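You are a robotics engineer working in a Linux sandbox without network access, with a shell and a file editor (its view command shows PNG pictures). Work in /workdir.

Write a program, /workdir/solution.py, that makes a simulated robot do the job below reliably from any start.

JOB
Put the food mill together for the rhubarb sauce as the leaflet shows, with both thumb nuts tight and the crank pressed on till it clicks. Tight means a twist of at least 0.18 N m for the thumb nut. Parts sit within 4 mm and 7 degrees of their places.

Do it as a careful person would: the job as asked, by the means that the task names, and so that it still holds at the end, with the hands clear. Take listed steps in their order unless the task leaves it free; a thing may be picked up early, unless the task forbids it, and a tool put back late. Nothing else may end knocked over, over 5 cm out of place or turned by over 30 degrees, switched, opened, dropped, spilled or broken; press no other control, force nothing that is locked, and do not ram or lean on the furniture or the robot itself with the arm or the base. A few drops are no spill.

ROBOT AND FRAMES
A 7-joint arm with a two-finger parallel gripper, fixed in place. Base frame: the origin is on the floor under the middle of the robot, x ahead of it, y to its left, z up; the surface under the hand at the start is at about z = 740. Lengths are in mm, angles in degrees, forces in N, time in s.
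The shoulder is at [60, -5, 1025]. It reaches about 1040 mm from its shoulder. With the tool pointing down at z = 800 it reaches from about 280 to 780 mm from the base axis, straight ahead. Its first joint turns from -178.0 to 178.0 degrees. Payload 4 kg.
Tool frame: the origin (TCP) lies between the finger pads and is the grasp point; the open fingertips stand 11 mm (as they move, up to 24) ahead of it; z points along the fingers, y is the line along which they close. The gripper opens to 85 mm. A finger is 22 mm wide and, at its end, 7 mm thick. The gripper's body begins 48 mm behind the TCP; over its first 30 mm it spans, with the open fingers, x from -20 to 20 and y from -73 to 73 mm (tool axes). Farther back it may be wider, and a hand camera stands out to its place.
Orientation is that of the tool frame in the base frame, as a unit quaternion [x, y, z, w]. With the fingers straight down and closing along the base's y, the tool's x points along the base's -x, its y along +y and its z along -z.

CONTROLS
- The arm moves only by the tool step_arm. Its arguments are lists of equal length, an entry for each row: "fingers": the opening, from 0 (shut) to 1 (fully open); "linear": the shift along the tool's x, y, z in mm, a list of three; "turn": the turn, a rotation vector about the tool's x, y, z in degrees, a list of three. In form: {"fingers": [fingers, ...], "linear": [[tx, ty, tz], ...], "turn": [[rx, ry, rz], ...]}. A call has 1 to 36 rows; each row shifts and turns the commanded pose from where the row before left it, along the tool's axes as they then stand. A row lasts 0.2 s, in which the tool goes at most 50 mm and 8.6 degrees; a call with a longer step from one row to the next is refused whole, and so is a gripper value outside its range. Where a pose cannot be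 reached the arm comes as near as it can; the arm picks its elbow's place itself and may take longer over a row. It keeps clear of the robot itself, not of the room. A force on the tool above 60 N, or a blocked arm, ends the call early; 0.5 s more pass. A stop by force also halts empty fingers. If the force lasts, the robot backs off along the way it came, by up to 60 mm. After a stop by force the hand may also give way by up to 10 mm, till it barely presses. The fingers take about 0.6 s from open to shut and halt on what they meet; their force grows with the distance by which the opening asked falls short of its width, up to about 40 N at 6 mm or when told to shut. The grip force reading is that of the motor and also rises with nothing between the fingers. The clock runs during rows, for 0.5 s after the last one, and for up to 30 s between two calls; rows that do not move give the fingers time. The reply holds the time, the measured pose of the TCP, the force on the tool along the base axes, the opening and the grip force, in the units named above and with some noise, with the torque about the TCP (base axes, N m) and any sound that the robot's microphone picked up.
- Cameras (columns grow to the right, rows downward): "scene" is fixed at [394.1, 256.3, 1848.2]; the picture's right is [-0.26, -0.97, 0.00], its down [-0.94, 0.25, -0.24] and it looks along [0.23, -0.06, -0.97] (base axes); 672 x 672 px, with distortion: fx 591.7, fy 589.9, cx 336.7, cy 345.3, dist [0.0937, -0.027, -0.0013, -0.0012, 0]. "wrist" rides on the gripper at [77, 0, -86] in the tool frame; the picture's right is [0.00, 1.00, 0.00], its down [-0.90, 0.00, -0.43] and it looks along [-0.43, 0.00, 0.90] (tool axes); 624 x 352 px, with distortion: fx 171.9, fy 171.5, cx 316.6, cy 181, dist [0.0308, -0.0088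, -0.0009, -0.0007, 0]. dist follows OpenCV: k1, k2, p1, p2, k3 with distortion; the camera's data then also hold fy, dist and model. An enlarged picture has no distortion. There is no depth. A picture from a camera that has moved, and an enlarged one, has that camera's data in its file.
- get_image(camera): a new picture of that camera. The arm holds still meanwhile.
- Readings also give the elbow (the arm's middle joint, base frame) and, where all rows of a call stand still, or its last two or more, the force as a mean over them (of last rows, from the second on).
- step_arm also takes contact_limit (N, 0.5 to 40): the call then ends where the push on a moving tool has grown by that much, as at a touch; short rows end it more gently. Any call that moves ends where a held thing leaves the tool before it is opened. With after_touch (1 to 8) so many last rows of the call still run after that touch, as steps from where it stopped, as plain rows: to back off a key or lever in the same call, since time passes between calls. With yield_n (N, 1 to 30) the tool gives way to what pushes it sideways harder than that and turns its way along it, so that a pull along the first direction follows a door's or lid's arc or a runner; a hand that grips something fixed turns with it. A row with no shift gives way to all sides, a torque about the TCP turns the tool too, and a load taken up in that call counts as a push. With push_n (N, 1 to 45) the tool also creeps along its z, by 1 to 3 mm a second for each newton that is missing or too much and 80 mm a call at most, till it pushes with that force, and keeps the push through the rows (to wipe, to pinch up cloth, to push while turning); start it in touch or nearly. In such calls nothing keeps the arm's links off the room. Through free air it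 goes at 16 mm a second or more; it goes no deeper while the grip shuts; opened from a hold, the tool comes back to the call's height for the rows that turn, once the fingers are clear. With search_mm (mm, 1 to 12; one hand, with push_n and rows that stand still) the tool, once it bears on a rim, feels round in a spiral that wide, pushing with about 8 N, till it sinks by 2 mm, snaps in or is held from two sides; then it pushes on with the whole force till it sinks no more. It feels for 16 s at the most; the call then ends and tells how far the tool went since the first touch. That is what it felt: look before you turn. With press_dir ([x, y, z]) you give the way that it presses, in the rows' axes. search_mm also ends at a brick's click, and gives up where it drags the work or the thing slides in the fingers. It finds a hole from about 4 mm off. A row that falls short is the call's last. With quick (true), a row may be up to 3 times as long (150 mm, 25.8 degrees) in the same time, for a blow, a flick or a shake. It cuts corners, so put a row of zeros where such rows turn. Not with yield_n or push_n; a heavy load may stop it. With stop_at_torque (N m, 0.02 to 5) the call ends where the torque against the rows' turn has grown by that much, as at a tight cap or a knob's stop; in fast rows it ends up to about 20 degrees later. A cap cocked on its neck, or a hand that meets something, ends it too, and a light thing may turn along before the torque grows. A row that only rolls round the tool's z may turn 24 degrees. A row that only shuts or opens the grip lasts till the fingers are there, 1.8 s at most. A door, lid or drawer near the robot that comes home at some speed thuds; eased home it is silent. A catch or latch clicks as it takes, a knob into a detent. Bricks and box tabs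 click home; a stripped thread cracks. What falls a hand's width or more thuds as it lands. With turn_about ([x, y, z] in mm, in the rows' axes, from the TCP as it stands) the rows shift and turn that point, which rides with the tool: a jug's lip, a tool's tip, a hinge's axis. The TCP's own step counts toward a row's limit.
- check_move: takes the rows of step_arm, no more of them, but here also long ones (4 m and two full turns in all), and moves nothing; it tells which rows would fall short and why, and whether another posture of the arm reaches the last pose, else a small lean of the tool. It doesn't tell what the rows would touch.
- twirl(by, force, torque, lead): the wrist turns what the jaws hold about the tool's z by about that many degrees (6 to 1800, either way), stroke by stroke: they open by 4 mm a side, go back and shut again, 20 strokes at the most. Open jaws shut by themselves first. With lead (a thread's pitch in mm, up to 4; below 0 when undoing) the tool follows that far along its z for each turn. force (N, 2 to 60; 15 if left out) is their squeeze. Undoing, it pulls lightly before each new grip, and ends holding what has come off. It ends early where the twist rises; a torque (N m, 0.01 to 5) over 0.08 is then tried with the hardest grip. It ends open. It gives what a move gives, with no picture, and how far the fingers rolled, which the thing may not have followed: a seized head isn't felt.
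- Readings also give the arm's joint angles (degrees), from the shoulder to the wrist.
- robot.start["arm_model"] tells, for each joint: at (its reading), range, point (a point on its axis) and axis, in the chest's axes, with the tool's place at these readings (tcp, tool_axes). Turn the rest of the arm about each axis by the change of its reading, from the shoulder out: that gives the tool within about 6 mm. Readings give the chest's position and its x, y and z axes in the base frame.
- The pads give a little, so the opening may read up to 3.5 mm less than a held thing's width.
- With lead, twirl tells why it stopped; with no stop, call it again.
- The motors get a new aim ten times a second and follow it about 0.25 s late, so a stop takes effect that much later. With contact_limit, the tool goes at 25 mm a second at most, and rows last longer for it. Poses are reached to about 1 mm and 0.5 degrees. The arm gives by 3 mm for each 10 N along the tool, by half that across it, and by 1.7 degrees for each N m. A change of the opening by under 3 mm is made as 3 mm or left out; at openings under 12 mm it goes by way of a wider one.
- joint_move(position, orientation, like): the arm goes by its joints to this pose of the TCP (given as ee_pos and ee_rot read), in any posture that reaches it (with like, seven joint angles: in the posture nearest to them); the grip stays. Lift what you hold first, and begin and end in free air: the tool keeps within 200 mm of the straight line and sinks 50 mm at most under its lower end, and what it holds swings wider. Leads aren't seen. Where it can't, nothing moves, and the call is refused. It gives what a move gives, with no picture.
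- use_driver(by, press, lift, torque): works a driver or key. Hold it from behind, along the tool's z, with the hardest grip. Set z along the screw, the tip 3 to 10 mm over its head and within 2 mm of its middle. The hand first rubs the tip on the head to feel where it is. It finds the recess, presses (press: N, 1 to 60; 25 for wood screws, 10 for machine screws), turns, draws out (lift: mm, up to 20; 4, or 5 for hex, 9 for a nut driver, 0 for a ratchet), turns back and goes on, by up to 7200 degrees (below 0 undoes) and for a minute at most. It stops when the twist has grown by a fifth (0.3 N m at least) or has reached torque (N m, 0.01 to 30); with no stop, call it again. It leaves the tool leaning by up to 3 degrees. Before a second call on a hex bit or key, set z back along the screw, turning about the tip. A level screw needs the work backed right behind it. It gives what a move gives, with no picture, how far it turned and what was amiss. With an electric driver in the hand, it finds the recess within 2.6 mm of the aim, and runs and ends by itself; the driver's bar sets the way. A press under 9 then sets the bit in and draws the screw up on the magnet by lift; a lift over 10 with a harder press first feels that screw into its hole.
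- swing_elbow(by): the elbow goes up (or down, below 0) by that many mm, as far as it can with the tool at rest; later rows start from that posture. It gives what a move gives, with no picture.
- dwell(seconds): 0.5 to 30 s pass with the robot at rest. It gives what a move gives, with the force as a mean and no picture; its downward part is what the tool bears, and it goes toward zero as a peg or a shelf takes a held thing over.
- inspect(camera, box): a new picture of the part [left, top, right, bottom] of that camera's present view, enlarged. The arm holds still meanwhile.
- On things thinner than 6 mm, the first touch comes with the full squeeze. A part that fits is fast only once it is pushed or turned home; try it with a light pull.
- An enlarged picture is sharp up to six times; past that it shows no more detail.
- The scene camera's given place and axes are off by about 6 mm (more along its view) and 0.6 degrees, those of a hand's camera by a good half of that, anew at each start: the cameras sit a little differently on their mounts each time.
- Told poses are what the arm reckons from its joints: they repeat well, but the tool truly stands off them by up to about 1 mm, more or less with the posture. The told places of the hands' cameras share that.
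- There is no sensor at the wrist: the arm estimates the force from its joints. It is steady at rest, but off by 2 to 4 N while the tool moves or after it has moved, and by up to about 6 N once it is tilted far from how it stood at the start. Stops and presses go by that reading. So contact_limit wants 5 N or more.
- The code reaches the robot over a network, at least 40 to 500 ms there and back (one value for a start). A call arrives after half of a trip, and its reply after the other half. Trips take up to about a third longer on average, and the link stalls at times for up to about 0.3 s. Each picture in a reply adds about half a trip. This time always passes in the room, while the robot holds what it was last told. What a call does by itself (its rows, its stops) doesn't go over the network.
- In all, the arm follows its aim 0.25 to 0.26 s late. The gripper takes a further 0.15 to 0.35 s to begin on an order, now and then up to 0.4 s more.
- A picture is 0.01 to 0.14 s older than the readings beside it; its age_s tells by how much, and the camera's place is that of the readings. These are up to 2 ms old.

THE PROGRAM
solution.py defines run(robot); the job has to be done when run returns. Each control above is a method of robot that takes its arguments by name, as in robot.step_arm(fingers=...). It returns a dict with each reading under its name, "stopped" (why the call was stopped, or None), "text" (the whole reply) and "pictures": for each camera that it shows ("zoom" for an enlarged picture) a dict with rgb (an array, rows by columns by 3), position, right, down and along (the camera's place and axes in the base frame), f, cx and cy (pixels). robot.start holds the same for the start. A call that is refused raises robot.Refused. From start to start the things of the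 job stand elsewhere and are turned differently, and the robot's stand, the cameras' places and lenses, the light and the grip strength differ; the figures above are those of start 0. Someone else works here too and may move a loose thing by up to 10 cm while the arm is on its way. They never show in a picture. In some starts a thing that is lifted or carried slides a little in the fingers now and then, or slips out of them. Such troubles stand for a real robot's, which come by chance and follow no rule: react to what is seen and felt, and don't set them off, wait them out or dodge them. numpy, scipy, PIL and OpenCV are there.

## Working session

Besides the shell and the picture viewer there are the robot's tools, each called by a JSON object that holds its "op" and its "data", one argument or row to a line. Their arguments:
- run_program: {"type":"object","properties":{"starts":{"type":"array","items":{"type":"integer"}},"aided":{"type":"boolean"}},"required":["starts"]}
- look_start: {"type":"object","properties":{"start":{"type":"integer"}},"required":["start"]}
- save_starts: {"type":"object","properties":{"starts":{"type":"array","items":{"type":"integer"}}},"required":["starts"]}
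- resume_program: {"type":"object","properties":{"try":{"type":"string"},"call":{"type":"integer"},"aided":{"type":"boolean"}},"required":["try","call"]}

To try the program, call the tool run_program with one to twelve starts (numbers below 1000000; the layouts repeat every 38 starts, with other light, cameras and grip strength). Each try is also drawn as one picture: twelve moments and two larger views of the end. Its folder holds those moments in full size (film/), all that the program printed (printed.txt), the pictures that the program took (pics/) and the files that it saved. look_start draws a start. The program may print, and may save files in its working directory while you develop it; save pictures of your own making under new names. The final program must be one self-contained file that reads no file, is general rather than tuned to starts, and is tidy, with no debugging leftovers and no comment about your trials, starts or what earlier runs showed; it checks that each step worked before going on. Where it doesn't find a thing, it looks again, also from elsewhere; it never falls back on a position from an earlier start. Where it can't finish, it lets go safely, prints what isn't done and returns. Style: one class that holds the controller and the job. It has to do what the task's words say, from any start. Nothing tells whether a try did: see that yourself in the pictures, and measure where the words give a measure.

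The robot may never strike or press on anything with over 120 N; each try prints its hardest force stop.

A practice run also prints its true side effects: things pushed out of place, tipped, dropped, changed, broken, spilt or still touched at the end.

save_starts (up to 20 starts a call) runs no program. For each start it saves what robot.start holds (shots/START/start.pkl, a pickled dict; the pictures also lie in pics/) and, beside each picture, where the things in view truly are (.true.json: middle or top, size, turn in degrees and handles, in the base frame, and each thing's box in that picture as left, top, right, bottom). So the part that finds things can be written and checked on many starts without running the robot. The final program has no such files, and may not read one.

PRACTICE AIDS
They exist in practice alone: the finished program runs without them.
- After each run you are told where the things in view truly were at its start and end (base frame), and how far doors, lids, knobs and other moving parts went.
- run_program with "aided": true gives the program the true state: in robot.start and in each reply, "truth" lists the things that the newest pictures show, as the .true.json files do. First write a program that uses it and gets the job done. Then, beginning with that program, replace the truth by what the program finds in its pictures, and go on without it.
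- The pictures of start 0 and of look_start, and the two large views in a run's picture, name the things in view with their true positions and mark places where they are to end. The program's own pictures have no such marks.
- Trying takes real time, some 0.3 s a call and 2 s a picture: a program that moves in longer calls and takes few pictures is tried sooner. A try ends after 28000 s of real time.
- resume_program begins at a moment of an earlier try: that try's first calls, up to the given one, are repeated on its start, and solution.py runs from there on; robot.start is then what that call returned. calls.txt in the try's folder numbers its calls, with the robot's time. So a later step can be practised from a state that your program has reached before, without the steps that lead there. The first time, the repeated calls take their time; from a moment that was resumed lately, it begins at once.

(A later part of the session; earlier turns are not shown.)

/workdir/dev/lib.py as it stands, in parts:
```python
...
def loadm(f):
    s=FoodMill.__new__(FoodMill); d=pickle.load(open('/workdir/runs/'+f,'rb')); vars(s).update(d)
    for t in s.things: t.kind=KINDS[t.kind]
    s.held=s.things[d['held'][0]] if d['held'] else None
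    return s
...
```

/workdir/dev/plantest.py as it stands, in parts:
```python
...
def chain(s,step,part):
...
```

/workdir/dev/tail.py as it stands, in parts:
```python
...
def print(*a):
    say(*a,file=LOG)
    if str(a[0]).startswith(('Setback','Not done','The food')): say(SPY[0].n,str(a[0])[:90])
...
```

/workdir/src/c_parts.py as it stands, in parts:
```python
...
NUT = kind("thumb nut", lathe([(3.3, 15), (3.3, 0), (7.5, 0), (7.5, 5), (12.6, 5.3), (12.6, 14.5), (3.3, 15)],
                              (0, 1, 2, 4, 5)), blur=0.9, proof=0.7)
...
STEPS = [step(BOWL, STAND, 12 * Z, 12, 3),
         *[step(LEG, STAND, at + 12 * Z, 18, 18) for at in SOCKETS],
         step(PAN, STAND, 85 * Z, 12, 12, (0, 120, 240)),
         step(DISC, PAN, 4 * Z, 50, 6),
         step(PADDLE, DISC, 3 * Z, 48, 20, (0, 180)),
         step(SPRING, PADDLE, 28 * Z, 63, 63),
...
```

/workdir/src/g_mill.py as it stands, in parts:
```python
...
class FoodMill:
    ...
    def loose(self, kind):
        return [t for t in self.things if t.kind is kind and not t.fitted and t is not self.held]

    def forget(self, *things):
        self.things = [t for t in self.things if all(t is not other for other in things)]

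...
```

```bash
cd /workdir && cat dev/tail.py dev/plantest.py dev/lib.py dev/findtest.py build.sh; ls runs/016_start{38,39,43,48}/state*
```

```text
# ======== dev harness
import pickle,time,os,sys
np.set_printoptions(suppress=True,precision=2,linewidth=200)
KINDS={k.name:k for k in (STAND,BOWL,LEG,PAN,DISC,PADDLE,SPRING,BRIDGE,NUT,CRANK,PARTS_BOARD,PAN_BOARD,LEAFLET)}
T0=time.time(); EXTRA=True
say=print
LOG=open('log.txt','w',buffering=1)
def print(*a):
    say(*a,file=LOG)
    if str(a[0]).startswith(('Setback','Not done','The food')): say(SPY[0].n,str(a[0])[:90])
def P6(T): return np.r_[T[:3,3],rotvec(T)]
SPY=[]
class Spy:
    def __init__(s,r): s.r=r; s.n=0; s.start=r.start; s.Refused=r.Refused; s.truth=[]; s.known=[]; s.see(r.start); SPY.append(s)
    def see(s,o):
        if not o.get('truth'): return
        s.truth=o['truth']
        for t in s.truth:
            if all(k['name']!=t['name'] or norm(np.subtract(k['centre'],t['centre']))>6 for k in s.known):
                if s.n and norm(np.subtract(t['centre'],s.pos))>75: print(f'  ~{s.n} truth new',t['name'],t['centre'],t['yaw'],t['tilt'])
                s.known.append(t)
    def __getattr__(s,name):
        def f(**k):
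            fr=sys._getframe(1)
            while fr.f_code.co_name in('follow','glide'): fr=fr.f_back
            try: o=getattr(s.r,name)(**k)
            except s.Refused as e: print('  #REFUSED',name,e,np.round(k.get('like',0))); raise
            s.n+=1; s.pos=o.get('ee_pos',vars(s).get('pos',[0,0,0]))
            if name=='inspect': s.see(o)
            elif 'ft_torque' in o: s.tq=vars(s).get('tq',[])[-20:]+[(name[0],o['ft_torque'][2],o['ee_rot'])]
            if name not in('inspect','dwell','get_image','check_move') or 'heard' in o['text']:
                ex=[l[:70] for l in o['text'].split('\n') if not l.startswith(('clock','ee_','contact_f','ft_t','width','gripper_f','joint','elbow','chest','mean f'))]
                print(f"  #{s.n} {fr.f_code.co_name} t{o.get('clock',0):.0f} p{o.get('ee_pos')} F{o.get('contact_force')} w{o.get('width')} g{o.get('gripper_force')} q{[round(a) for a in o.get('joint angles',[])]}".replace(', ',','),*[f'{a[:4]}={b}' for a,b in k.items() if not isinstance(b,list)],*ex)
            return o
        return f
_fit=fit
FITS=[]
def fit(kind,T,views,*a,**k):
    r=_fit(kind,T,views,*a,**k)
    if sys._getframe(1).f_code.co_name!='recognise': FITS.append((kind,T,views,r)); del FITS[:-30]
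    return r
def draw(v,kind,T):
    im=v.rgb[:,:,::-1].copy(); _,px,_=outline_in(v,kind.shape,T,v.others)
    for u in px: cv2.circle(im,(int(u[0]*8),int(u[1]*8)),5,(0,255,0),-1,cv2.LINE_AA,3)
    return im
def packed(v): return Record(**vars(v)|dict(fields={},rgb=cv2.imencode('.png',v.rgb)[1],others=[(solid(o.cones,o.boxes),P) for o,P in v.others]))
_calibrate=calibrate
def calibrate(views,T):
    pickle.dump(([(packed(v),P) for v,P in views],T),open(f'v/{SPY[0].n:04d}_cal.pkl','wb'))
    r=_calibrate(views,T); print('@ cal',r and {k:P6(v) for k,v in r.items()}); return r
class Dev(FoodMill):
    def __init__(s,robot,state=None):
        os.makedirs('v',exist_ok=True)
        if state: s.robot=Spy(robot); s.reply=robot.start; s.load_state('/workdir/runs/'+state)
        else: super().__init__(Spy(robot))
    def true(s,kind,T):
        tr=[t for t in s.robot.truth if t['name'].endswith(kind.name)]
        if not tr: return ''
        c=apply(T,kind.middle+(9*Y if kind is PAN else 0)); t=min(tr,key=lambda t:norm(c-t['centre']))
        return f" err {(c-t['centre']).round(1)} ttilt {t['tilt']} tyaw {t['yaw']:.0f}"
    def report(s,tag,last=False):
        if not FITS: return
        kind,T0_,views,(T,share)=FITS[-1] if last else max(FITS,key=lambda f:f[3][1])
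        print(f'@{s.robot.n} {tag} {kind.name} share {share:.2f} at',apply(T,kind.middle).round(1),f'tilt {tilt_of(T):.1f} yaw {bearing(T[:3,0]):.1f} moved',np.round(mismatch(kind,T,FITS[0][1]),1),s.true(kind,T))
        for i,v in enumerate(views[:2]): cv2.imwrite(f'v/{s.robot.n:04d}_{tag}_{kind.name.split()[-1]}{i}.jpg',draw(v,kind,T))
        pickle.dump((kind.name,FITS[0][1],T,s.tool,[packed(v) for v in views],s.robot.truth),open(f'v/{s.robot.n:04d}_{tag}.pkl','wb'))
    def save(s,tag):
        d={k:v for k,v in vars(s).items() if k not in('robot','things','held')}
        d['things']=[Record(**vars(t)|dict(kind=t.kind.name,views=[],step=[i for i,x in enumerate(STEPS) if x is getattr(t,'step',0)])) for t in s.things]; d['held']=[i for i,t in enumerate(s.things) if t is s.held]; d['refuted']=[]
        pickle.dump(d,open(f'state_{s.robot.n}.pkl','wb')); print(f'== {tag} call {s.robot.n} rt {time.time()-T0:.0f} cpu {time.process_time():.0f}')
    def load_state(s,f):
        d=pickle.load(open(f,'rb')); vars(s).update(d); s.robot.n=int(f.split('_')[-1][:-4]); s.robot.pos=s.reply['ee_pos']
        for t in s.things: t.kind=KINDS[t.kind]; t.step=STEPS[t.step[0]] if t.step else None
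        s.held=s.things[d['held'][0]] if d['held'] else None
    def do_step(s,step):
        s.save('begin %d %s'%([x is step for x in STEPS].index(True),step.kind.name)); super().do_step(step)
    def tiles(s,camera):
        t=list(super().tiles(camera)); pickle.dump([packed(v) for v in t],open(f'v/{s.robot.n:04d}_tiles.pkl','wb')); return t
    def survey(s,*a):
        super().survey(*a); FITS.clear()
        print(f'@{s.robot.n} survey',*[f"{t.kind.name.split()[-1]} {t.merit:.2f} {apply(t.T,t.kind.middle)[:2].round().astype(int)} t{tilt_of(t.T):.0f};" for t in s.things if not t.fitted or t.kind is STAND])
    def rise(s):
        if sys._getframe(1).f_code.co_name=='take': s.report('pre',True); FITS.clear()
        super().rise()
    def stroke(s,nut,start,angle):
        s.robot.tq=[]
        r=super().stroke(nut,start,angle); tr=''; raw=' '.join(f"{t:.2f}" for n,t,q in s.robot.tq[-4:])
        if r>.1 and s.robot.truth:
            s.robot.inspect(camera='wrist',box=[200,100,420,300]); tr=[(t['centre'],t['yaw']) for t in s.robot.truth if 'bridge' in t['name'] or 'nut' in t['name'] and norm(nut.T[:3,3]-t['centre'])<30]
        print(f'@{s.robot.n} stroke {angle:.0f} total {nut.turned:.0f} took {r:.2f} lean {180-tilt_of(start):.0f}',tr,raw); return r
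def _wrap(name,last):
    def f(s,*a,**k):
        FITS.clear()
        try: return getattr(FoodMill,name)(s,*a,**k)
        finally:
            s.report(name.split('_')[-1],last); FITS.clear()
            if name=='see_hold' and s.held: print('   in hand vs plan',P6(pose(-14*Z)@s.in_hand@s.held.grip.G@pose(14*Z)),'pitch',s.held.grip.pitch,'bite',s.held.grip.bite,f'lean {180-tilt_of(s.tool):.0f}')
    setattr(Dev,name,f)
for _n,_l in (('measure',0),('see_hold',0),('check_mill',0),('take',1)): _wrap(_n,_l)
def run(robot):
    if not RESUME: return Dev(robot).assemble()
    m=Dev(robot,RESUME[0])
    for st in STEPS[RESUME[1]:RESUME[2]]:
        if not m.persist(m.do_step,st): break
exec(open('/workdir/dev/lib.py').read())
def show(g,part): return g and f'pitch {g.pitch} bite {g.bite} lean {180-tilt_of(part.T@g.G):.0f}'
def chain(s,step,part):
    kind=step.kind; out=[]
    for _ in range(4):
        t=time.time(); g=s.plan_hold(part,fitting_grips(kind),s.places(step),step.clear+20,twists_of(kind))
        if g: return out+[f'FIT {show(g,part)} {time.time()-t:.0f}s']
        for goals in s.rests(part):
            g=s.plan_hold(part,righting_grips(kind),goals,40)
            if g: break
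        if not g: return out+[f'NONE {time.time()-t:.0f}s']
        txt=show(g,part)
        for goals in s.rests(part):
            i=s.best_goal(goals,g.G,g.width,40,s.obstacles(part))[1]
            if i is not None: break
        part.T=goals[i]; out.append(f'{txt} -> t{tilt_of(part.T):.0f} {part.T[:2,3].round()} {time.time()-t:.0f}s')
    return out+['LOOP']
if __name__=='__main__':
  for a in sys.argv[1:]:
    f,k=a.split(':'); s=loadm(f); step=STEPS[int(k)]
    for part in s.loose(step.kind):
        print(a,part.T[:3,3].round(),round(tilt_of(part.T)),chain(s,step,part),flush=True); s.forget(part)
    if step.kind is NUT:
        t=time.time(); st,sw=s.plan_strokes(Record(T=shifted(s.places(step)[0],-6.5*Z))); print('strokes',st[:3,3],180-tilt_of(st),sw,time.time()-t)
import glob,pickle,json,sys,time
for _f in sorted(glob.glob('/workdir/src/*.py')): exec(compile(open(_f).read(),_f,'exec'))
np.set_printoptions(suppress=True,precision=2,linewidth=200)
def tile(ims,cols,out,labels=None):
    h=max(i.shape[0] for i in ims);w=max(i.shape[1] for i in ims)
    o=np.zeros((h*((len(ims)+cols-1)//cols),w*cols,3),np.uint8)
    for k,i in enumerate(ims):
        i=np.ascontiguousarray(i[:,:,::-1])
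        if labels: cv2.putText(i,str(labels[k]),(3,15),0,.5,(0,0,0),3);cv2.putText(i,str(labels[k]),(3,15),0,.5,(0,255,255),1)
        o[h*(k//cols):h*(k//cols)+i.shape[0],w*(k%cols):w*(k%cols)+i.shape[1]]=i
    cv2.imwrite(out,o)
def mkview(pic,cam,mounts=None):
    T=pose(pic['position']); T[:3,:3]=np.c_[pic['right'],pic['down'],pic['along']]
    T=frame(T[:3,3],T[:3,1],T[:3,2])
    if mounts: T=T@mounts[cam]
    return Record(rgb=pic['rgb'],T=T,f=pic['f'],centre=np.array([pic['cx'],pic['cy']]),fields={},others=[],camera=cam,doubt=.3 if cam=='wrist' else 2)
def overlay(v,shape,T,sc=1,crop=None,others=None):
    im=cv2.resize(v.rgb,None,fx=sc,fy=sc,interpolation=cv2.INTER_CUBIC)
    _,px,_=outline_in(v,shape,T,v.others if others is None else others); px=(px+.5)*sc-.5
    for u in np.round(px).astype(int):
        if 0<=u[0]<im.shape[1]-1 and 0<=u[1]<im.shape[0]-1:
            im[u[1],u[0]]=(0,255,0)
            if sc>1.2: cv2.circle(im,(int(u[0]),int(u[1])),1,(0,255,0),-1)
    if crop and len(px):
        lo=np.maximum(px.min(0)-crop,0).astype(int);hi=np.maximum((px.max(0)+crop).astype(int),lo+5); im=im[lo[1]:hi[1],lo[0]:hi[0]]
    return im
KINDS={k.name:k for k in (STAND,BOWL,LEG,PAN,DISC,PADDLE,SPRING,BRIDGE,NUT,CRANK,PARTS_BOARD,PAN_BOARD,LEAFLET)}
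def loadm(f):
    s=FoodMill.__new__(FoodMill); d=pickle.load(open('/workdir/runs/'+f,'rb')); vars(s).update(d)
    for t in s.things: t.kind=KINDS[t.kind]
    s.held=s.things[d['held'][0]] if d['held'] else None
    return s
def survey_data(f):
    d=pickle.load(open(f,'rb')); tiles=[mkview(p|dict(rgb=cv2.imdecode(p['rgb'],1)),'scene') for p in d['tiles']]
    names={t['name'] for t in d['truth']}
    return tiles,d['truth']+[t for t in d['start']['truth'] if t['name'] not in names]
def unpack(v):
    return Record(**vars(v)|dict(rgb=cv2.imdecode(v.rgb,1),fields={}))
def loadfit(f):
    name,T0,T,tool,views,truth=pickle.load(open(f,'rb'))
    return KINDS[name],T0,T,tool,[unpack(v) for v in views],truth
exec(open('/workdir/dev/lib.py').read())
for f in sys.argv[1:]:
    tiles,truth=survey_data(f); t0=time.time(); off=0; boards=[]
    plan=plan_view(tiles); out=f.split('/')[1][4:]
    for k,n in ((LEAFLET,1),(PARTS_BOARD,2),(STAND,1),(PAN,1),(BOWL,1),(DISC,1),(BRIDGE,1),(PADDLE,1),(LEG,3),(CRANK,1),(SPRING,1),(NUT,2)):
        t1=time.time(); c=sorted(candidates(k,tiles,plan,n,boards),key=lambda t:-t.merit); tr=[t for t in truth if t['name'].endswith(k.name[-5:])]
        out+=f' |{k.name[-4:]}'+('!FEW' if len(c)<n else '')
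        if k is NUT: pickle.dump((plan,[(x.views[0].rgb,x.merit,apply(x.T,k.middle),tilt_of(x.T)) for x in c]),open(f"/tmp/nut_{out[5:7]}.pkl","wb"))
        if k is STAND: off=apply(c[0].T,k.middle)-tr[0]['centre']
        if k is PARTS_BOARD: boards=[max(c[:2],key=lambda t:t.T[1,3])]
        for i,x in enumerate(c[:n+1]):
            d=[norm((apply(x.T,k.middle)-t['centre']-off)[:2]) for t in tr]
            ok=k.radius>150 or min(d)<20
            dt=abs(wrap(tilt_of(x.T),180))-abs(wrap(tr[np.argmin(d)]['tilt'],180)) if ok and k.radius<150 else 0
            out+=(' ' if i<n else ' /')+f'{x.merit*100:.0f}'+('!WRONG' if i<n and not ok else '')+(f'(t{dt:.0f})' if abs(dt)>20 and i<n else '')
            if i<n and k is not PARTS_BOARD: strike_out(plan,apply(x.T,k.shape.cloud),14 if k is LEAFLET else 4)
    print(out,round(time.time()-t0),off.round(),flush=True)
    cv2.imwrite(f'/tmp/plan_{out[5:7]}.png',(plan.rgb*(0.5+0.5*plan.open[...,None])).astype(np.uint8)[:,:,::-1])
#!/bin/bash
# usage: build.sh [state first last]
cd /workdir; cat src/*.py dev/tail.py > solution.py
if [ -n "$1" ]; then echo "RESUME=('$1',$2,$3)" >> solution.py; else echo "RESUME=None" >> solution.py; fi
python -m py_compile solution.py
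runs/016_start38/state_121.pkl
runs/016_start38/state_152.pkl
runs/016_start38/state_183.pkl
runs/016_start38/state_214.pkl
runs/016_start38/state_246.pkl
runs/016_start38/state_277.pkl
runs/016_start38/state_309.pkl
runs/016_start38/state_342.pkl
runs/016_start38/state_427.pkl
runs/016_start38/state_512.pkl
runs/016_start38/state_597.pkl
runs/016_start38/state_61.pkl
runs/016_start38/state_682.pkl
runs/016_start38/state_767.pkl
runs/016_start38/state_92.pkl
runs/016_start39/state_118.pkl
runs/016_start39/state_148.pkl
runs/016_start39/state_177.pkl
runs/016_start39/state_207.pkl
runs/016_start39/state_238.pkl
runs/016_start39/state_268.pkl
runs/016_start39/state_300.pkl
runs/016_start39/state_333.pkl
runs/016_start39/state_363.pkl
runs/016_start39/state_370.pkl
runs/016_start39/state_377.pkl
runs/016_start39/state_384.pkl
runs/016_start39/state_391.pkl
runs/016_start39/state_57.pkl
runs/016_start39/state_88.pkl
runs/016_start43/state_1140.pkl
runs/016_start43/state_1147.pkl
runs/016_start43/state_1154.pkl
runs/016_start43/state_1161.pkl
runs/016_start43/state_1168.pkl
runs/016_start43/state_1175.pkl
runs/016_start43/state_118.pkl
runs/016_start43/state_148.pkl
runs/016_start43/state_177.pkl
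runs/016_start43/state_207.pkl
runs/016_start43/state_239.pkl
runs/016_start43/state_269.pkl
runs/016_start43/state_300.pkl
runs/016_start43/state_333.pkl
runs/016_start43/state_455.pkl
runs/016_start43/state_541.pkl
runs/016_start43/state_57.pkl
runs/016_start43/state_660.pkl
runs/016_start43/state_686.pkl
runs/016_start43/state_837.pkl
runs/016_start43/state_88.pkl
runs/016_start48/state_122.pkl
runs/016_start48/state_153.pkl
runs/016_start48/state_184.pkl
runs/016_start48/state_214.pkl
runs/016_start48/state_245.pkl
runs/016_start48/state_276.pkl
runs/016_start48/state_307.pkl
runs/016_start48/state_338.pkl
runs/016_start48/state_423.pkl
runs/016_start48/state_508.pkl
runs/016_start48/state_593.pkl
runs/016_start48/state_61.pkl
runs/016_start48/state_678.pkl
runs/016_start48/state_775.pkl
runs/016_start48/state_92.pkl
```

```bash
cd /workdir && (time python dev/plantest.py 016_start38/state_342.pkl:9 016_start38/state_342.pkl:10 016_start48/state_338.pkl:9 016_start48/state_338.pkl:10 016_start39/state_370.pkl:9 016_start43/state_1147.pkl:11) 2>&1 | tail -30
```

```text
016_start38/state_342.pkl:9 [ 608. -243.  750.] 16 ['FIT pitch -25 bite 6 lean 9 27s']
016_start38/state_342.pkl:9 [ 743. -262.  756.] 84 ['pitch 140 bite 5 lean 56 -> t90 [ 662. -107.] 66s', 'pitch -45 bite 3 lean 45 -> t0 [ 661. -120.] 29s', 'FIT pitch 25 bite 4 lean 25 17s']
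strokes [796.66 187.27 917.57] 35.00000555915565 120 5.525575876235962
016_start38/state_342.pkl:10 [ 608. -243.  750.] 16 ['FIT pitch -5 bite 6 lean 11 1s']
016_start38/state_342.pkl:10 [ 743. -262.  756.] 84 ['pitch 140 bite 5 lean 56 -> t90 [ 662. -107.] 41s', 'pitch -45 bite 3 lean 45 -> t0 [ 661. -120.] 20s', 'FIT pitch 0 bite 6 lean 0 0s']
strokes [670.88 127.1  918.52] 1.6086328088249502e-05 120 9.86767840385437
016_start48/state_338.pkl:9 [669.  49. 749.] 2 ['FIT pitch 20 bite 6 lean 18 12s']
016_start48/state_338.pkl:9 [ 581. -199.  749.] 3 ['FIT pitch 20 bite 6 lean 17 11s']
strokes [752.94 241.56 918.45] 29.99999826304139 120 8.940882682800293
016_start48/state_338.pkl:10 [669.  49. 749.] 2 ['FIT pitch 0 bite 6 lean 2 1s']
016_start48/state_338.pkl:10 [ 581. -199.  749.] 3 ['FIT pitch 0 bite 6 lean 3 0s']
strokes [651.15 147.4  918.38] 2.6998692987945105e-06 120 12.60507869720459
016_start39/state_370.pkl:9 [ 581. -183.  763.] 180 ['NONE 69s']
016_start39/state_370.pkl:9 [ 611. -192.  750.] 4 ['FIT pitch 0 bite 6 lean 4 1s']
strokes [618.93 289.61 918.26] 1.158114918098363e-05 120 11.12329888343811
016_start43/state_1147.pkl:11 [ 585. -266.  754.] 103 ['pitch 95 bite 7 lean 8 -> t80 [ 580. -213.] 47s', 'pitch 35 bite 7 lean 45 -> t0 [444. 419.] 13s', 'FIT pitch 0 bite 7 lean 0 0s']

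real	6m42.948s
user	6m31.054s
sys	0m11.914s
```

```bash
cd /workdir && timeout 550 python dev/findtest.py runs/013_start{38..49}/survey.pkl 2>&1 | tail -14
```

```text
start38 |flet 92 |oard 93 67 /41 |tand 87 |pan 84 |bowl 87 |disc 86 |idge 91 |ddle 132 |leg 85 83 80 |rank 112 |ring 95 | nut 127 121 /87 22 [18. -0.  2.]
start39 |flet 94 |oard 80 69 |tand 87 |pan 82 |bowl 98 |disc 84 |idge 82 |ddle 127 |leg 104 104 102 |rank 118 |ring 94 | nut 123 115 /111 16 [-7. -9.  0.]
start40 |flet 93 |oard 87 66 |tand 88 |pan 83 |bowl 90 |disc 90 |idge 83 |ddle 133 |leg 90 87 83 |rank 122 |ring 102 | nut 128 122 /111 16 [10. 13. -1.]
start41 |flet 92 |oard 74 58 |tand 62 |pan 79 |bowl 49 |disc 64!WRONG |idge 63!WRONG |ddle 128 |leg 87 86 83 |rank 120!WRONG |ring 101!WRONG | nut 126!WRONG 116!WRONG /105 18 [-12.   7.  -6.]
start42 |flet 94 |oard 88 67 /45 |tand 88 |pan 84 |bowl 87 |disc 87 |idge 91 |ddle 131 |leg 89 86 86 |rank 107 |ring 93 | nut 124 123 /80 14 [ -0. -11.  -2.]
start43 |flet 90 |oard 65 64 |tand 79 |pan 81 |bowl 93 |disc 72 |idge 86 |ddle 127 |leg 85 82 79 |rank 114 |ring 89(t76) | nut 128 116 /105 17 [13.  1. -1.]
start44 |flet 80 |oard 90 55 |tand 86 |pan 77 |bowl 71 |disc 69 |idge 83 |ddle 130 |leg 81 79 74 /62 |rank 119 |ring 74 | nut 136 129 /110 15 [6. 0. 6.]
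start45 |flet 92 |oard 75 66 /44 |tand 84 |pan 81 |bowl 88 |disc 90 |idge 91 |ddle 123 |leg 96 89 84 |rank 121 |ring 77(t51) | nut 128 125 /80 16 [2. 6. 3.]
start46 |flet 94 |oard 90 71 |tand 86 |pan 82 |bowl 89 |disc 72 |idge 87 |ddle 134 |leg 95 88 84 |rank 118 |ring 88 /82 | nut 130 125 /102 14 [ 6. -5.  1.]
start47 |flet 92 |oard 83 65 /41 |tand 87 |pan 81 |bowl 95 |disc 87 |idge 82 |ddle 127 |leg 99 98 89 |rank 115 |ring 94 | nut 131 122 /79 15 [ -6. -11.   0.]
start48 |flet 87 |oard 86 64 |tand 86 |pan 81 |bowl 98 |disc 85 |idge 87 |ddle 127 |leg 93 90 82 |rank 118 |ring 86(t43) | nut 124 120 /81 14 [10. 25. -2.]
start49 |flet 80 |oard 83 67 |tand 85 |pan 76 |bowl 90 |disc 71 |idge 85 |ddle 130 |leg 82 81 79 |rank 113 |ring 90(t27) | nut 132 129 /93 14 [15.  9.  1.]
```

```bash
cd /workdir && ./build.sh && cat > /tmp/t1.py <<'E'
__name__='x'
exec(open('/workdir/dev/plantest.py').read())
s=loadm('016_start39/state_370.pkl'); a,b=s.loose(NUT); s.forget(b)
print(chain(s,STEPS[10],a))
E
time python /tmp/t1.py
```

```text
['NONE 69s']
real	1m10.033s
user	1m8.737s
sys	0m1.432s
```

{"op": "run_program", "data": {
  "starts": [38,39,40,41,43,44,45,46,47,48],
  "aided": true
}}

```text
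start 38: the program ran to its end; ended at 1830 s after 915 calls; force stops 0; side effects: none; picture: runs/017_start38/film.png
truly, at the start (base frame, mm): mill stand middle [734.0, 162.0, 755.0], turned -92.0 degrees; mill leg middle [526.0, 347.0, 790.0], turned 84.0 degrees; mill leg middle [576.0, 342.0, 790.0], turned 84.0 degrees; mill leg middle [626.0, 337.0, 790.0], turned 84.0 degrees; sauce bowl middle [517.0, 523.0, 771.0], turned 29.0 degrees; mill pan middle [759.0, 547.0, 784.0], turned 53.0 degrees; sieve disc middle [690.0, -50.0, 759.0], turned 91.0 degrees; mill paddle middle [554.0, -12.0, 793.0], turned 118.0 degrees; mill spring middle [608.0, -191.0, 759.0], turned 10.0 degrees; mill bridge middle [780.0, -118.0, 759.0], turned -89.0 degrees; thumb nut middle [604.0, -243.0, 756.0], turned -78.0 degrees; thumb nut middle [744.0, -269.0, 752.0], turned 175.0 degrees; mill crank middle [532.0, -276.0, 757.0], turned -179.0 degrees; mill parts board middle [660.0, -120.0, 750.0], turned -89.0 degrees
truly, at the end (base frame, mm): mill stand middle [734.0, 162.0, 755.0], turned -92.0 degrees; mill leg middle [697.0, 102.0, 794.0], turned -163.0 degrees; mill leg middle [701.0, 223.0, 794.0], turned -145.0 degrees; sauce bowl middle [734.0, 162.0, 775.0], turned 87.0 degrees; mill pan middle [730.0, 169.0, 861.0], turned 28.0 degrees; sieve disc middle [735.0, 160.0, 840.0], turned 164.0 degrees; mill paddle middle [736.0, 161.0, 877.0], turned -150.0 degrees; mill spring middle [736.0, 161.0, 871.0], turned 52.0 degrees; mill bridge middle [735.0, 162.0, 886.0], turned 28.0 degrees; thumb nut middle [826.0, 135.0, 750.0], turned 112.0 degrees; thumb nut middle [799.0, 196.0, 897.0], turned 26.0 degrees; mill crank middle [532.0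, -276.0, 757.0], turned -179.0 degrees
539 Setback: the thumb nut is not to be seen in its place
604 Setback: the thumb nut did not go in
627 Setback: the thumb nut did not go in
797 Setback: the thumb nut is not down on the bridge
844 Setback: the thumb nut is not down on the bridge
909 Setback: the thumb nut is not down on the bridge
915 Not done: thumb nut, thumb nut, crank

start 39: the program ran to its end; ended at 324 s after 186 calls; force stops 0; side effects: none; picture: runs/017_start39/film.png
truly, at the start (base frame, mm): mill stand middle [624.0, 215.0, 755.0], turned 95.0 degrees; mill leg middle [544.0, 389.0, 790.0], turned 95.0 degrees; mill leg middle [594.0, 393.0, 790.0], turned 95.0 degrees; mill leg middle [644.0, 398.0, 790.0], turned 95.0 degrees; sauce bowl middle [524.0, 546.0, 771.0], turned 170.0 degrees; mill pan middle [713.0, 589.0, 784.0], turned 11.0 degrees; sieve disc middle [681.0, -218.0, 758.0], turned -178.0 degrees; mill paddle middle [515.0, 61.0, 793.0], turned 0.0 degrees; mill spring middle [569.0, -201.0, 759.0], turned -95.0 degrees; mill bridge middle [770.0, -70.0, 759.0], turned -90.0 degrees; thumb nut middle [610.0, -193.0, 756.0], turned -108.0 degrees; thumb nut middle [585.0, -141.0, 756.0], turned -119.0 degrees; mill crank middle [484.0, -101.0, 756.0], turned 89.0 degrees
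truly, at the end (base frame, mm): mill stand middle [624.0, 215.0, 755.0], turned 95.0 degrees; mill leg middle [544.0, 389.0, 790.0], turned 95.0 degrees; mill leg middle [594.0, 393.0, 790.0], turned 95.0 degrees; mill leg middle [644.0, 398.0, 790.0], turned 95.0 degrees; sauce bowl middle [524.0, 546.0, 771.0], turned 170.0 degrees; mill pan middle [713.0, 589.0, 784.0], turned 11.0 degrees; sieve disc middle [653.0, -313.0, 751.0], turned 178.0 degrees; mill paddle middle [515.0, 61.0, 793.0], turned 0.0 degrees; mill spring middle [569.0, -201.0, 759.0], turned -95.0 degrees; mill bridge middle [770.0, -70.0, 759.0], turned -90.0 degrees; thumb nut middle [610.0, -193.0, 756.0], turned -108.0 degrees; thumb nut middle [585.0, -141.0, 756.0], turned -119.0 degrees; mill crank middle [484.0, -101.0, 756.0], turned 89.0 degrees
43 Setback: the views of the sieve disc do not agree
72 Setback: no free way for the hand
99 Setback: no free way for the hand
126 Setback: no free way for the hand
153 Setback: no free way for the hand
180 Setback: no free way for the hand
186 Not done: bowl, leg, leg, leg, pan, sieve disc, paddle, spring, bridge, thumb nut, thumb n

start 40: the program ran to its end; ended at 1356 s after 770 calls; force stops 0; side effects: mill nut0 is still touched; picture: runs/017_start40/film.png
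truly, at the start (base frame, mm): mill stand middle [692.0, 153.0, 755.0], turned -166.0 degrees; mill leg middle [543.0, 373.0, 790.0], turned 86.0 degrees; mill leg middle [592.0, 370.0, 790.0], turned 86.0 degrees; mill leg middle [642.0, 367.0, 790.0], turned 86.0 degrees; sauce bowl middle [531.0, 518.0, 771.0], turned -89.0 degrees; mill pan middle [709.0, 544.0, 784.0], turned -157.0 degrees; sieve disc middle [680.0, -50.0, 759.0], turned 90.0 degrees; mill paddle middle [531.0, -23.0, 793.0], turned -13.0 degrees; mill spring middle [467.0, -125.0, 749.0], turned -99.0 degrees; mill bridge middle [770.0, -120.0, 759.0], turned -90.0 degrees; thumb nut middle [538.0, -268.0, 748.0], turned 121.0 degrees; thumb nut middle [562.0, -189.0, 756.0], turned -13.0 degrees; mill crank middle [672.0, -231.0, 760.0], turned -107.0 degrees
truly, at the end (base frame, mm): mill stand middle [692.0, 153.0, 755.0], turned -166.0 degrees; mill leg middle [709.0, 85.0, 794.0], turned -21.0 degrees; mill leg middle [625.0, 172.0, 794.0], turned -9.0 degrees; sauce bowl middle [692.0, 153.0, 775.0], turned 141.0 degrees; mill pan middle [695.0, 145.0, 861.0], turned -166.0 degrees; sieve disc middle [693.0, 153.0, 840.0], turned 15.0 degrees; mill paddle middle [693.0, 152.0, 878.0], turned 13.0 degrees; mill bridge middle [694.0, 153.0, 886.0], turned -166.0 degrees; thumb nut middle [523.0, 208.0, 1161.0], turned -150.0 degrees; thumb nut middle [621.0, 135.0, 897.0], turned -40.0 degrees; mill crank middle [672.0, -231.0, 760.0], turned -107.0 degrees
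647 Setback: the thumb nut is not to be seen in its place
695 Setback: no free way for the hand
718 Setback: this hold on the thumb nut no longer suits its place
742 Setback: no free way for the hand
753 Setback: no free way for the hand
764 Setback: no free way for the hand
765 Setback: no free way for the hand
766 Setback: no free way for the hand
767 Setback: no free way for the hand
768 Setback: no free way for the hand
769 Setback: no free way for the hand
770 Setback: no free way for the hand
770 Not done: thumb nut, crank

start 41: the program ran to its end; ended at 1616 s after 776 calls; force stops 0; side effects: none; picture: runs/017_start41/film.png
truly, at the start (base frame, mm): mill stand middle [630.0, 151.0, 755.0], turned 3.0 degrees; mill leg middle [454.0, 320.0, 790.0], turned 87.0 degrees; mill leg middle [504.0, 317.0, 790.0], turned 87.0 degrees; mill leg middle [554.0, 314.0, 790.0], turned 87.0 degrees; sauce bowl middle [464.0, 485.0, 771.0], turned -16.0 degrees; mill pan middle [666.0, 495.0, 784.0], turned 133.0 degrees; sieve disc middle [580.0, -50.0, 759.0], turned 90.0 degrees; mill paddle middle [415.0, -33.0, 793.0], turned -7.0 degrees; mill spring middle [635.0, -241.0, 759.0], turned -173.0 degrees; mill bridge middle [670.0, -120.0, 759.0], turned -90.0 degrees; thumb nut middle [620.0, -150.0, 756.0], turned 131.0 degrees; thumb nut middle [386.0, -112.0, 749.0], turned 176.0 degrees; mill crank middle [501.0, -145.0, 760.0], turned -51.0 degrees; mill parts board middle [550.0, -120.0, 750.0], turned -90.0 degrees
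truly, at the end (base frame, mm): mill stand middle [630.0, 151.0, 755.0], turned 3.0 degrees; mill leg middle [626.0, 221.0, 794.0], turned -165.0 degrees; mill leg middle [571.0, 113.0, 794.0], turned -178.0 degrees; sauce bowl middle [631.0, 150.0, 775.0], turned -145.0 degrees; mill pan middle [629.0, 159.0, 861.0], turned 3.0 degrees; sieve disc middle [629.0, 151.0, 840.0], turned 180.0 degrees; mill paddle middle [630.0, 151.0, 877.0], turned -176.0 degrees; mill spring middle [630.0, 151.0, 871.0], turned -69.0 degrees; mill bridge middle [630.0, 151.0, 886.0], turned -177.0 degrees; thumb nut middle [703.0, 154.0, 897.0], turned 178.0 degrees; thumb nut middle [386.0, -112.0, 749.0], turned 176.0 degrees; mill crank middle [501.0, -145.0, 760.0], turned -51.0 degrees
582 Setback: the thumb nut is not down on the bridge
623 Setback: the thumb nut is not down on the bridge
659 Setback: the thumb nut is not down on the bridge
695 Setback: the thumb nut is not down on the bridge
731 Setback: the thumb nut is not down on the bridge
772 Setback: the thumb nut is not down on the bridge
776 Not done: thumb nut, thumb nut, crank

start 43: the program ran to its end; ended at 1943 s after 1080 calls; force stops 0; side effects: none; picture: runs/017_start43/film.png
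truly, at the start (base frame, mm): mill stand middle [546.0, 133.0, 755.0], turned -9.0 degrees; mill leg middle [458.0, 318.0, 790.0], turned 98.0 degrees; mill leg middle [508.0, 325.0, 790.0], turned 98.0 degrees; mill leg middle [557.0, 331.0, 790.0], turned 98.0 degrees; sauce bowl middle [427.0, 454.0, 771.0], turned 117.0 degrees; mill pan middle [660.0, 540.0, 784.0], turned -144.0 degrees; sieve disc middle [552.0, -35.0, 759.0], turned 168.0 degrees; mill paddle middle [385.0, -70.0, 788.0], turned 17.0 degrees; mill spring middle [413.0, -205.0, 759.0], turned -41.0 degrees; mill bridge middle [684.0, -121.0, 759.0], turned -89.0 degrees; thumb nut middle [534.0, -267.0, 751.0], turned -120.0 degrees; thumb nut middle [591.0, -113.0, 756.0], turned -68.0 degrees; mill crank middle [611.0, -275.0, 751.0], turned 17.0 degrees; mill parts board middle [564.0, -124.0, 750.0], turned -89.0 degrees
truly, at the end (base frame, mm): mill stand middle [546.0, 133.0, 755.0], turned -9.0 degrees; mill leg middle [556.0, 202.0, 794.0], turned 3.0 degrees; mill leg middle [481.0, 107.0, 794.0], turned -7.0 degrees; sauce bowl middle [546.0, 133.0, 775.0], turned 87.0 degrees; mill pan middle [537.0, 130.0, 861.0], turned 111.0 degrees; sieve disc middle [546.0, 132.0, 840.0], turned 72.0 degrees; mill paddle middle [547.0, 132.0, 877.0], turned 104.0 degrees; mill spring middle [548.0, 132.0, 871.0], turned -32.0 degrees; mill bridge middle [546.0, 132.0, 886.0], turned -69.0 degrees; thumb nut middle [572.0, 64.0, 897.0], turned -20.0 degrees; thumb nut middle [519.0, 202.0, 897.0], turned -91.0 degrees; mill crank middle [611.0, -275.0, 751.0], turned 17.0 degrees
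87 Setback: the bowl is no longer where it was
680 Setback: the thumb nut did not go in
734 Setback: the thumb nut is not to be seen in its place
814 Setback: the thumb nut did not go in
859 Setback: the thumb nut did not go in
1018 Setback: the thumb nut is not down on the bridge
1076 Setback: the thumb nut is not down on the bridge
1080 Not done: thumb nut, crank

start 44: the program ran to its end; ended at 1670 s after 1074 calls; force stops 0; side effects: none; picture: runs/017_start44/film.png
truly, at the start (base frame, mm): mill stand middle [583.0, 104.0, 755.0], turned -97.0 degrees; mill leg middle [481.0, 275.0, 790.0], turned 94.0 degrees; mill leg middle [531.0, 279.0, 790.0], turned 94.0 degrees; mill leg middle [581.0, 283.0, 790.0], turned 94.0 degrees; sauce bowl middle [436.0, 408.0, 771.0], turned 41.0 degrees; mill pan middle [678.0, 378.0, 784.0], turned 100.0 degrees; sieve disc middle [594.0, -60.0, 759.0], turned 163.0 degrees; mill paddle middle [543.0, -268.0, 793.0], turned 95.0 degrees; mill spring middle [464.0, -109.0, 759.0], turned 62.0 degrees; mill bridge middle [720.0, -170.0, 759.0], turned -90.0 degrees; thumb nut middle [458.0, -292.0, 755.0], turned 66.0 degrees; thumb nut middle [620.0, -318.0, 748.0], turned -65.0 degrees; mill crank middle [604.0, -186.0, 760.0], turned -148.0 degrees; mill pan board middle [583.0, 383.0, 751.0], turned -86.0 degrees
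truly, at the end (base frame, mm): mill stand middle [583.0, 104.0, 755.0], turned -97.0 degrees; mill leg middle [541.0, 48.0, 794.0], turned -149.0 degrees; mill leg middle [570.0, 220.0, 791.0], turned 111.0 degrees; mill leg middle [556.0, 168.0, 794.0], turned -148.0 degrees; sauce bowl middle [584.0, 104.0, 775.0], turned 101.0 degrees; mill pan middle [689.0, 348.0, 784.0], turned 110.0 degrees; sieve disc middle [594.0, -126.0, 759.0], turned 163.0 degrees; mill paddle middle [543.0, -268.0, 793.0], turned 95.0 degrees; mill spring middle [464.0, -109.0, 759.0], turned 62.0 degrees; mill bridge middle [720.0, -170.0, 759.0], turned -90.0 degrees; thumb nut middle [458.0, -292.0, 755.0], turned 66.0 degrees; thumb nut middle [620.0, -318.0, 748.0], turned -65.0 degrees; mill crank middle [604.0, -186.0, 760.0], turned -148.0 degrees
45 Setback: the views of the sieve disc do not agree
424 Setback: the leg is nowhere to be seen
585 Setback: the leg is not where it seems to be
767 Setback: the leg is not where it seems to be
863 Setback: the leg is not where it seems to be
973 Setback: the leg is not where it seems to be
1071 Setback: the leg is not where it seems to be
1074 Not done: leg, pan, sieve disc, paddle, spring, bridge, thumb nut, thumb nut, crank

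start 45: the program ran to its end; ended at 1664 s after 973 calls; force stops 0; side effects: none; picture: runs/017_start45/film.png
truly, at the start (base frame, mm): mill stand middle [526.0, 146.0, 755.0], turned 29.0 degrees; mill leg middle [489.0, 330.0, 790.0], turned 87.0 degrees; mill leg middle [539.0, 327.0, 790.0], turned 87.0 degrees; mill leg middle [589.0, 324.0, 790.0], turned 87.0 degrees; sauce bowl middle [505.0, 497.0, 771.0], turned -112.0 degrees; mill pan middle [695.0, 492.0, 784.0], turned 120.0 degrees; sieve disc middle [526.0, -245.0, 759.0], turned 32.0 degrees; mill paddle middle [483.0, -31.0, 794.0], turned -95.0 degrees; mill spring middle [551.0, -161.0, 759.0], turned 85.0 degrees; mill bridge middle [720.0, -120.0, 759.0], turned -90.0 degrees; thumb nut middle [448.0, -116.0, 755.0], turned -17.0 degrees; thumb nut middle [631.0, -164.0, 756.0], turned 87.0 degrees; mill crank middle [743.0, 18.0, 755.0], turned 136.0 degrees; mill parts board middle [600.0, -120.0, 750.0], turned -90.0 degrees
truly, at the end (base frame, mm): mill stand middle [526.0, 146.0, 755.0], turned 29.0 degrees; mill leg middle [492.0, 207.0, 794.0], turned -157.0 degrees; mill leg middle [490.0, 86.0, 795.0], turned -154.0 degrees; sauce bowl middle [527.0, 147.0, 775.0], turned -47.0 degrees; mill pan middle [522.0, 139.0, 861.0], turned 149.0 degrees; sieve disc middle [526.0, 146.0, 840.0], turned -62.0 degrees; mill paddle middle [525.0, 146.0, 877.0], turned 145.0 degrees; mill bridge middle [525.0, 146.0, 886.0], turned 148.0 degrees; thumb nut middle [448.0, -116.0, 756.0], turned -17.0 degrees; thumb nut middle [463.0, 184.0, 897.0], turned 2.0 degrees; mill crank middle [743.0, 18.0, 755.0], turned 136.0 degrees
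386 Setback: stopped in row 4: the held thing left the tool; the commanded pose is now the mea
659 Setback: the thumb nut is not down on the bridge
806 Setback: the thumb nut is not down on the bridge
860 Setback: the thumb nut is not down on the bridge
896 Setback: the thumb nut is not down on the bridge
933 Setback: the thumb nut is not down on the bridge
969 Setback: the thumb nut is not down on the bridge
973 Not done: thumb nut, thumb nut, crank

start 46: the program ran to its end; ended at 1444 s after 793 calls; force stops 0; side effects: none; picture: runs/017_start46/film.png
truly, at the start (base frame, mm): mill stand middle [714.0, 97.0, 755.0], turned -163.0 degrees; mill leg middle [534.0, 273.0, 790.0], turned 89.0 degrees; mill leg middle [584.0, 273.0, 790.0], turned 89.0 degrees; mill leg middle [634.0, 272.0, 790.0], turned 89.0 degrees; sauce bowl middle [540.0, 362.0, 771.0], turned 67.0 degrees; mill pan middle [754.0, 448.0, 784.0], turned 155.0 degrees; sieve disc middle [680.0, -100.0, 759.0], turned 90.0 degrees; mill paddle middle [542.0, -81.0, 793.0], turned -171.0 degrees; mill spring middle [713.0, -183.0, 759.0], turned -80.0 degrees; mill bridge middle [770.0, -170.0, 759.0], turned -90.0 degrees; thumb nut middle [722.0, -301.0, 756.0], turned 88.0 degrees; thumb nut middle [650.0, -314.0, 749.0], turned 35.0 degrees; mill crank middle [631.0, -194.0, 760.0], turned 38.0 degrees; mill parts board middle [650.0, -170.0, 750.0], turned -90.0 degrees
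truly, at the end (base frame, mm): mill stand middle [714.0, 97.0, 755.0], turned -163.0 degrees; mill leg middle [645.0, 112.0, 794.0], turned -3.0 degrees; mill leg middle [734.0, 30.0, 794.0], turned -19.0 degrees; mill leg middle [761.0, 148.0, 794.0], turned 4.0 degrees; sauce bowl middle [713.0, 97.0, 775.0], turned -63.0 degrees; mill pan middle [705.0, 98.0, 861.0], turned 77.0 degrees; sieve disc middle [714.0, 98.0, 840.0], turned -10.0 degrees; mill paddle middle [714.0, 98.0, 877.0], turned -102.0 degrees; mill spring middle [715.0, 98.0, 871.0], turned 136.0 degrees; mill bridge middle [713.0, 98.0, 886.0], turned -103.0 degrees; thumb nut middle [730.0, 169.0, 897.0], turned 130.0 degrees; thumb nut middle [539.0, 91.0, 747.0], turned -161.0 degrees; mill crank middle [631.0, -194.0, 760.0], turned 38.0 degrees
483 Setback: the thumb nut is not to be seen in its place
620 Setback: the thumb nut is not down on the bridge
656 Setback: the thumb nut is not down on the bridge
692 Setback: the thumb nut is not down on the bridge
728 Setback: the thumb nut is not down on the bridge
787 Setback: the thumb nut is not down on the bridge
793 Not done: thumb nut, thumb nut, crank

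start 47: the program ran to its end; ended at 2286 s after 1172 calls; force stops 0; side effects: none; picture: runs/017_start47/film.png
truly, at the start (base frame, mm): mill stand middle [516.0, 94.0, 755.0], turned 83.0 degrees; mill leg middle [408.0, 306.0, 790.0], turned 96.0 degrees; mill leg middle [458.0, 311.0, 790.0], turned 96.0 degrees; mill leg middle [508.0, 317.0, 790.0], turned 96.0 degrees; sauce bowl middle [377.0, 490.0, 771.0], turned 79.0 degrees; mill pan middle [597.0, 441.0, 784.0], turned -167.0 degrees; sieve disc middle [533.0, -195.0, 759.0], turned 104.0 degrees; mill paddle middle [363.0, -89.0, 793.0], turned 94.0 degrees; mill spring middle [340.0, -295.0, 749.0], turned -89.0 degrees; mill bridge middle [636.0, -189.0, 759.0], turned -89.0 degrees; thumb nut middle [354.0, -211.0, 751.0], turned -33.0 degrees; thumb nut middle [419.0, -230.0, 756.0], turned 155.0 degrees; mill crank middle [568.0, -302.0, 759.0], turned 139.0 degrees; mill pan board middle [507.0, 417.0, 751.0], turned -84.0 degrees
truly, at the end (base frame, mm): mill stand middle [516.0, 94.0, 755.0], turned 82.0 degrees; mill leg middle [447.0, 103.0, 794.0], turned 17.0 degrees; mill leg middle [558.0, 150.0, 794.0], turned -4.0 degrees; sauce bowl middle [516.0, 94.0, 775.0], turned -31.0 degrees; mill pan middle [519.0, 86.0, 861.0], turned -158.0 degrees; sieve disc middle [516.0, 94.0, 840.0], turned 40.0 degrees; mill paddle middle [517.0, 94.0, 877.0], turned 25.0 degrees; mill spring middle [516.0, 95.0, 871.0], turned 130.0 degrees; mill bridge middle [517.0, 94.0, 886.0], turned -157.0 degrees; thumb nut middle [584.0, 122.0, 897.0], turned -87.0 degrees; thumb nut middle [448.0, 66.0, 897.0], turned 61.0 degrees; mill crank middle [568.0, -302.0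, 759.0], turned 139.0 degrees
176 Setback: stopped in row 8: the held thing left the tool; the commanded pose is now the mea
457 Setback: stopped in row 12: the held thing left the tool; the commanded pose is now the me
588 Setback: stopped in row 17: the held thing left the tool; the commanded pose is now the me
819 Setback: the thumb nut did not go in
946 Setback: the thumb nut is not down on the bridge
1003 Setback: the thumb nut is not down on the bridge
1065 Setback: the thumb nut is not down on the bridge
1131 Setback: the thumb nut is not down on the bridge
1168 Setback: the thumb nut is not down on the bridge
1172 Not done: thumb nut, crank

start 48: the program ran to its end; ended at 1757 s after 1037 calls; force stops 0; side effects: none; picture: runs/017_start48/film.png
truly, at the start (base frame, mm): mill stand middle [703.0, 201.0, 755.0], turned -75.0 degrees; mill leg middle [540.0, 406.0, 790.0], turned 89.0 degrees; mill leg middle [590.0, 405.0, 790.0], turned 89.0 degrees; mill leg middle [640.0, 404.0, 790.0], turned 89.0 degrees; sauce bowl middle [502.0, 553.0, 771.0], turned -60.0 degrees; mill pan middle [734.0, 525.0, 784.0], turned 78.0 degrees; sieve disc middle [640.0, -65.0, 759.0], turned 177.0 degrees; mill paddle middle [507.0, 4.0, 793.0], turned -156.0 degrees; mill spring middle [645.0, -187.0, 759.0], turned 94.0 degrees; mill bridge middle [775.0, -68.0, 759.0], turned -89.0 degrees; thumb nut middle [669.0, 49.0, 755.0], turned -52.0 degrees; thumb nut middle [581.0, -200.0, 756.0], turned -133.0 degrees; mill crank middle [593.0, 23.0, 760.0], turned -93.0 degrees; mill parts board middle [655.0, -72.0, 750.0], turned -89.0 degrees
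truly, at the end (base frame, mm): mill stand middle [703.0, 201.0, 755.0], turned -75.0 degrees; mill leg middle [655.0, 253.0, 795.0], turned -125.0 degrees; mill leg middle [685.0, 134.0, 795.0], turned -10.0 degrees; sauce bowl middle [704.0, 202.0, 775.0], turned 162.0 degrees; mill pan middle [701.0, 217.0, 864.0], turned 45.0 degrees; sieve disc middle [707.0, 211.0, 844.0], turned 91.0 degrees; mill paddle middle [708.0, 215.0, 881.0], turned -135.0 degrees; mill spring middle [708.0, 215.0, 874.0], turned 146.0 degrees; mill bridge middle [708.0, 215.0, 890.0], turned 45.0 degrees; thumb nut middle [669.0, 49.0, 756.0], turned -52.0 degrees; thumb nut middle [760.0, 268.0, 899.0], turned -17.0 degrees; mill crank middle [593.0, 23.0, 760.0], turned -93.0 degrees
221 Setback: stopped in row 4: the held thing left the tool; the commanded pose is now the mea
470 Setback: stopped in row 4: the held thing left the tool; the commanded pose is now the mea
609 Setback: the thumb nut is not between the fingers
694 Setback: the mill is not to be seen on its stand
779 Setback: the mill is not to be seen on its stand
864 Setback: the mill is not to be seen on its stand
949 Setback: the mill is not to be seen on its stand
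1034 Setback: the mill is not to be seen on its stand
1037 Not done: thumb nut, thumb nut, crank
```

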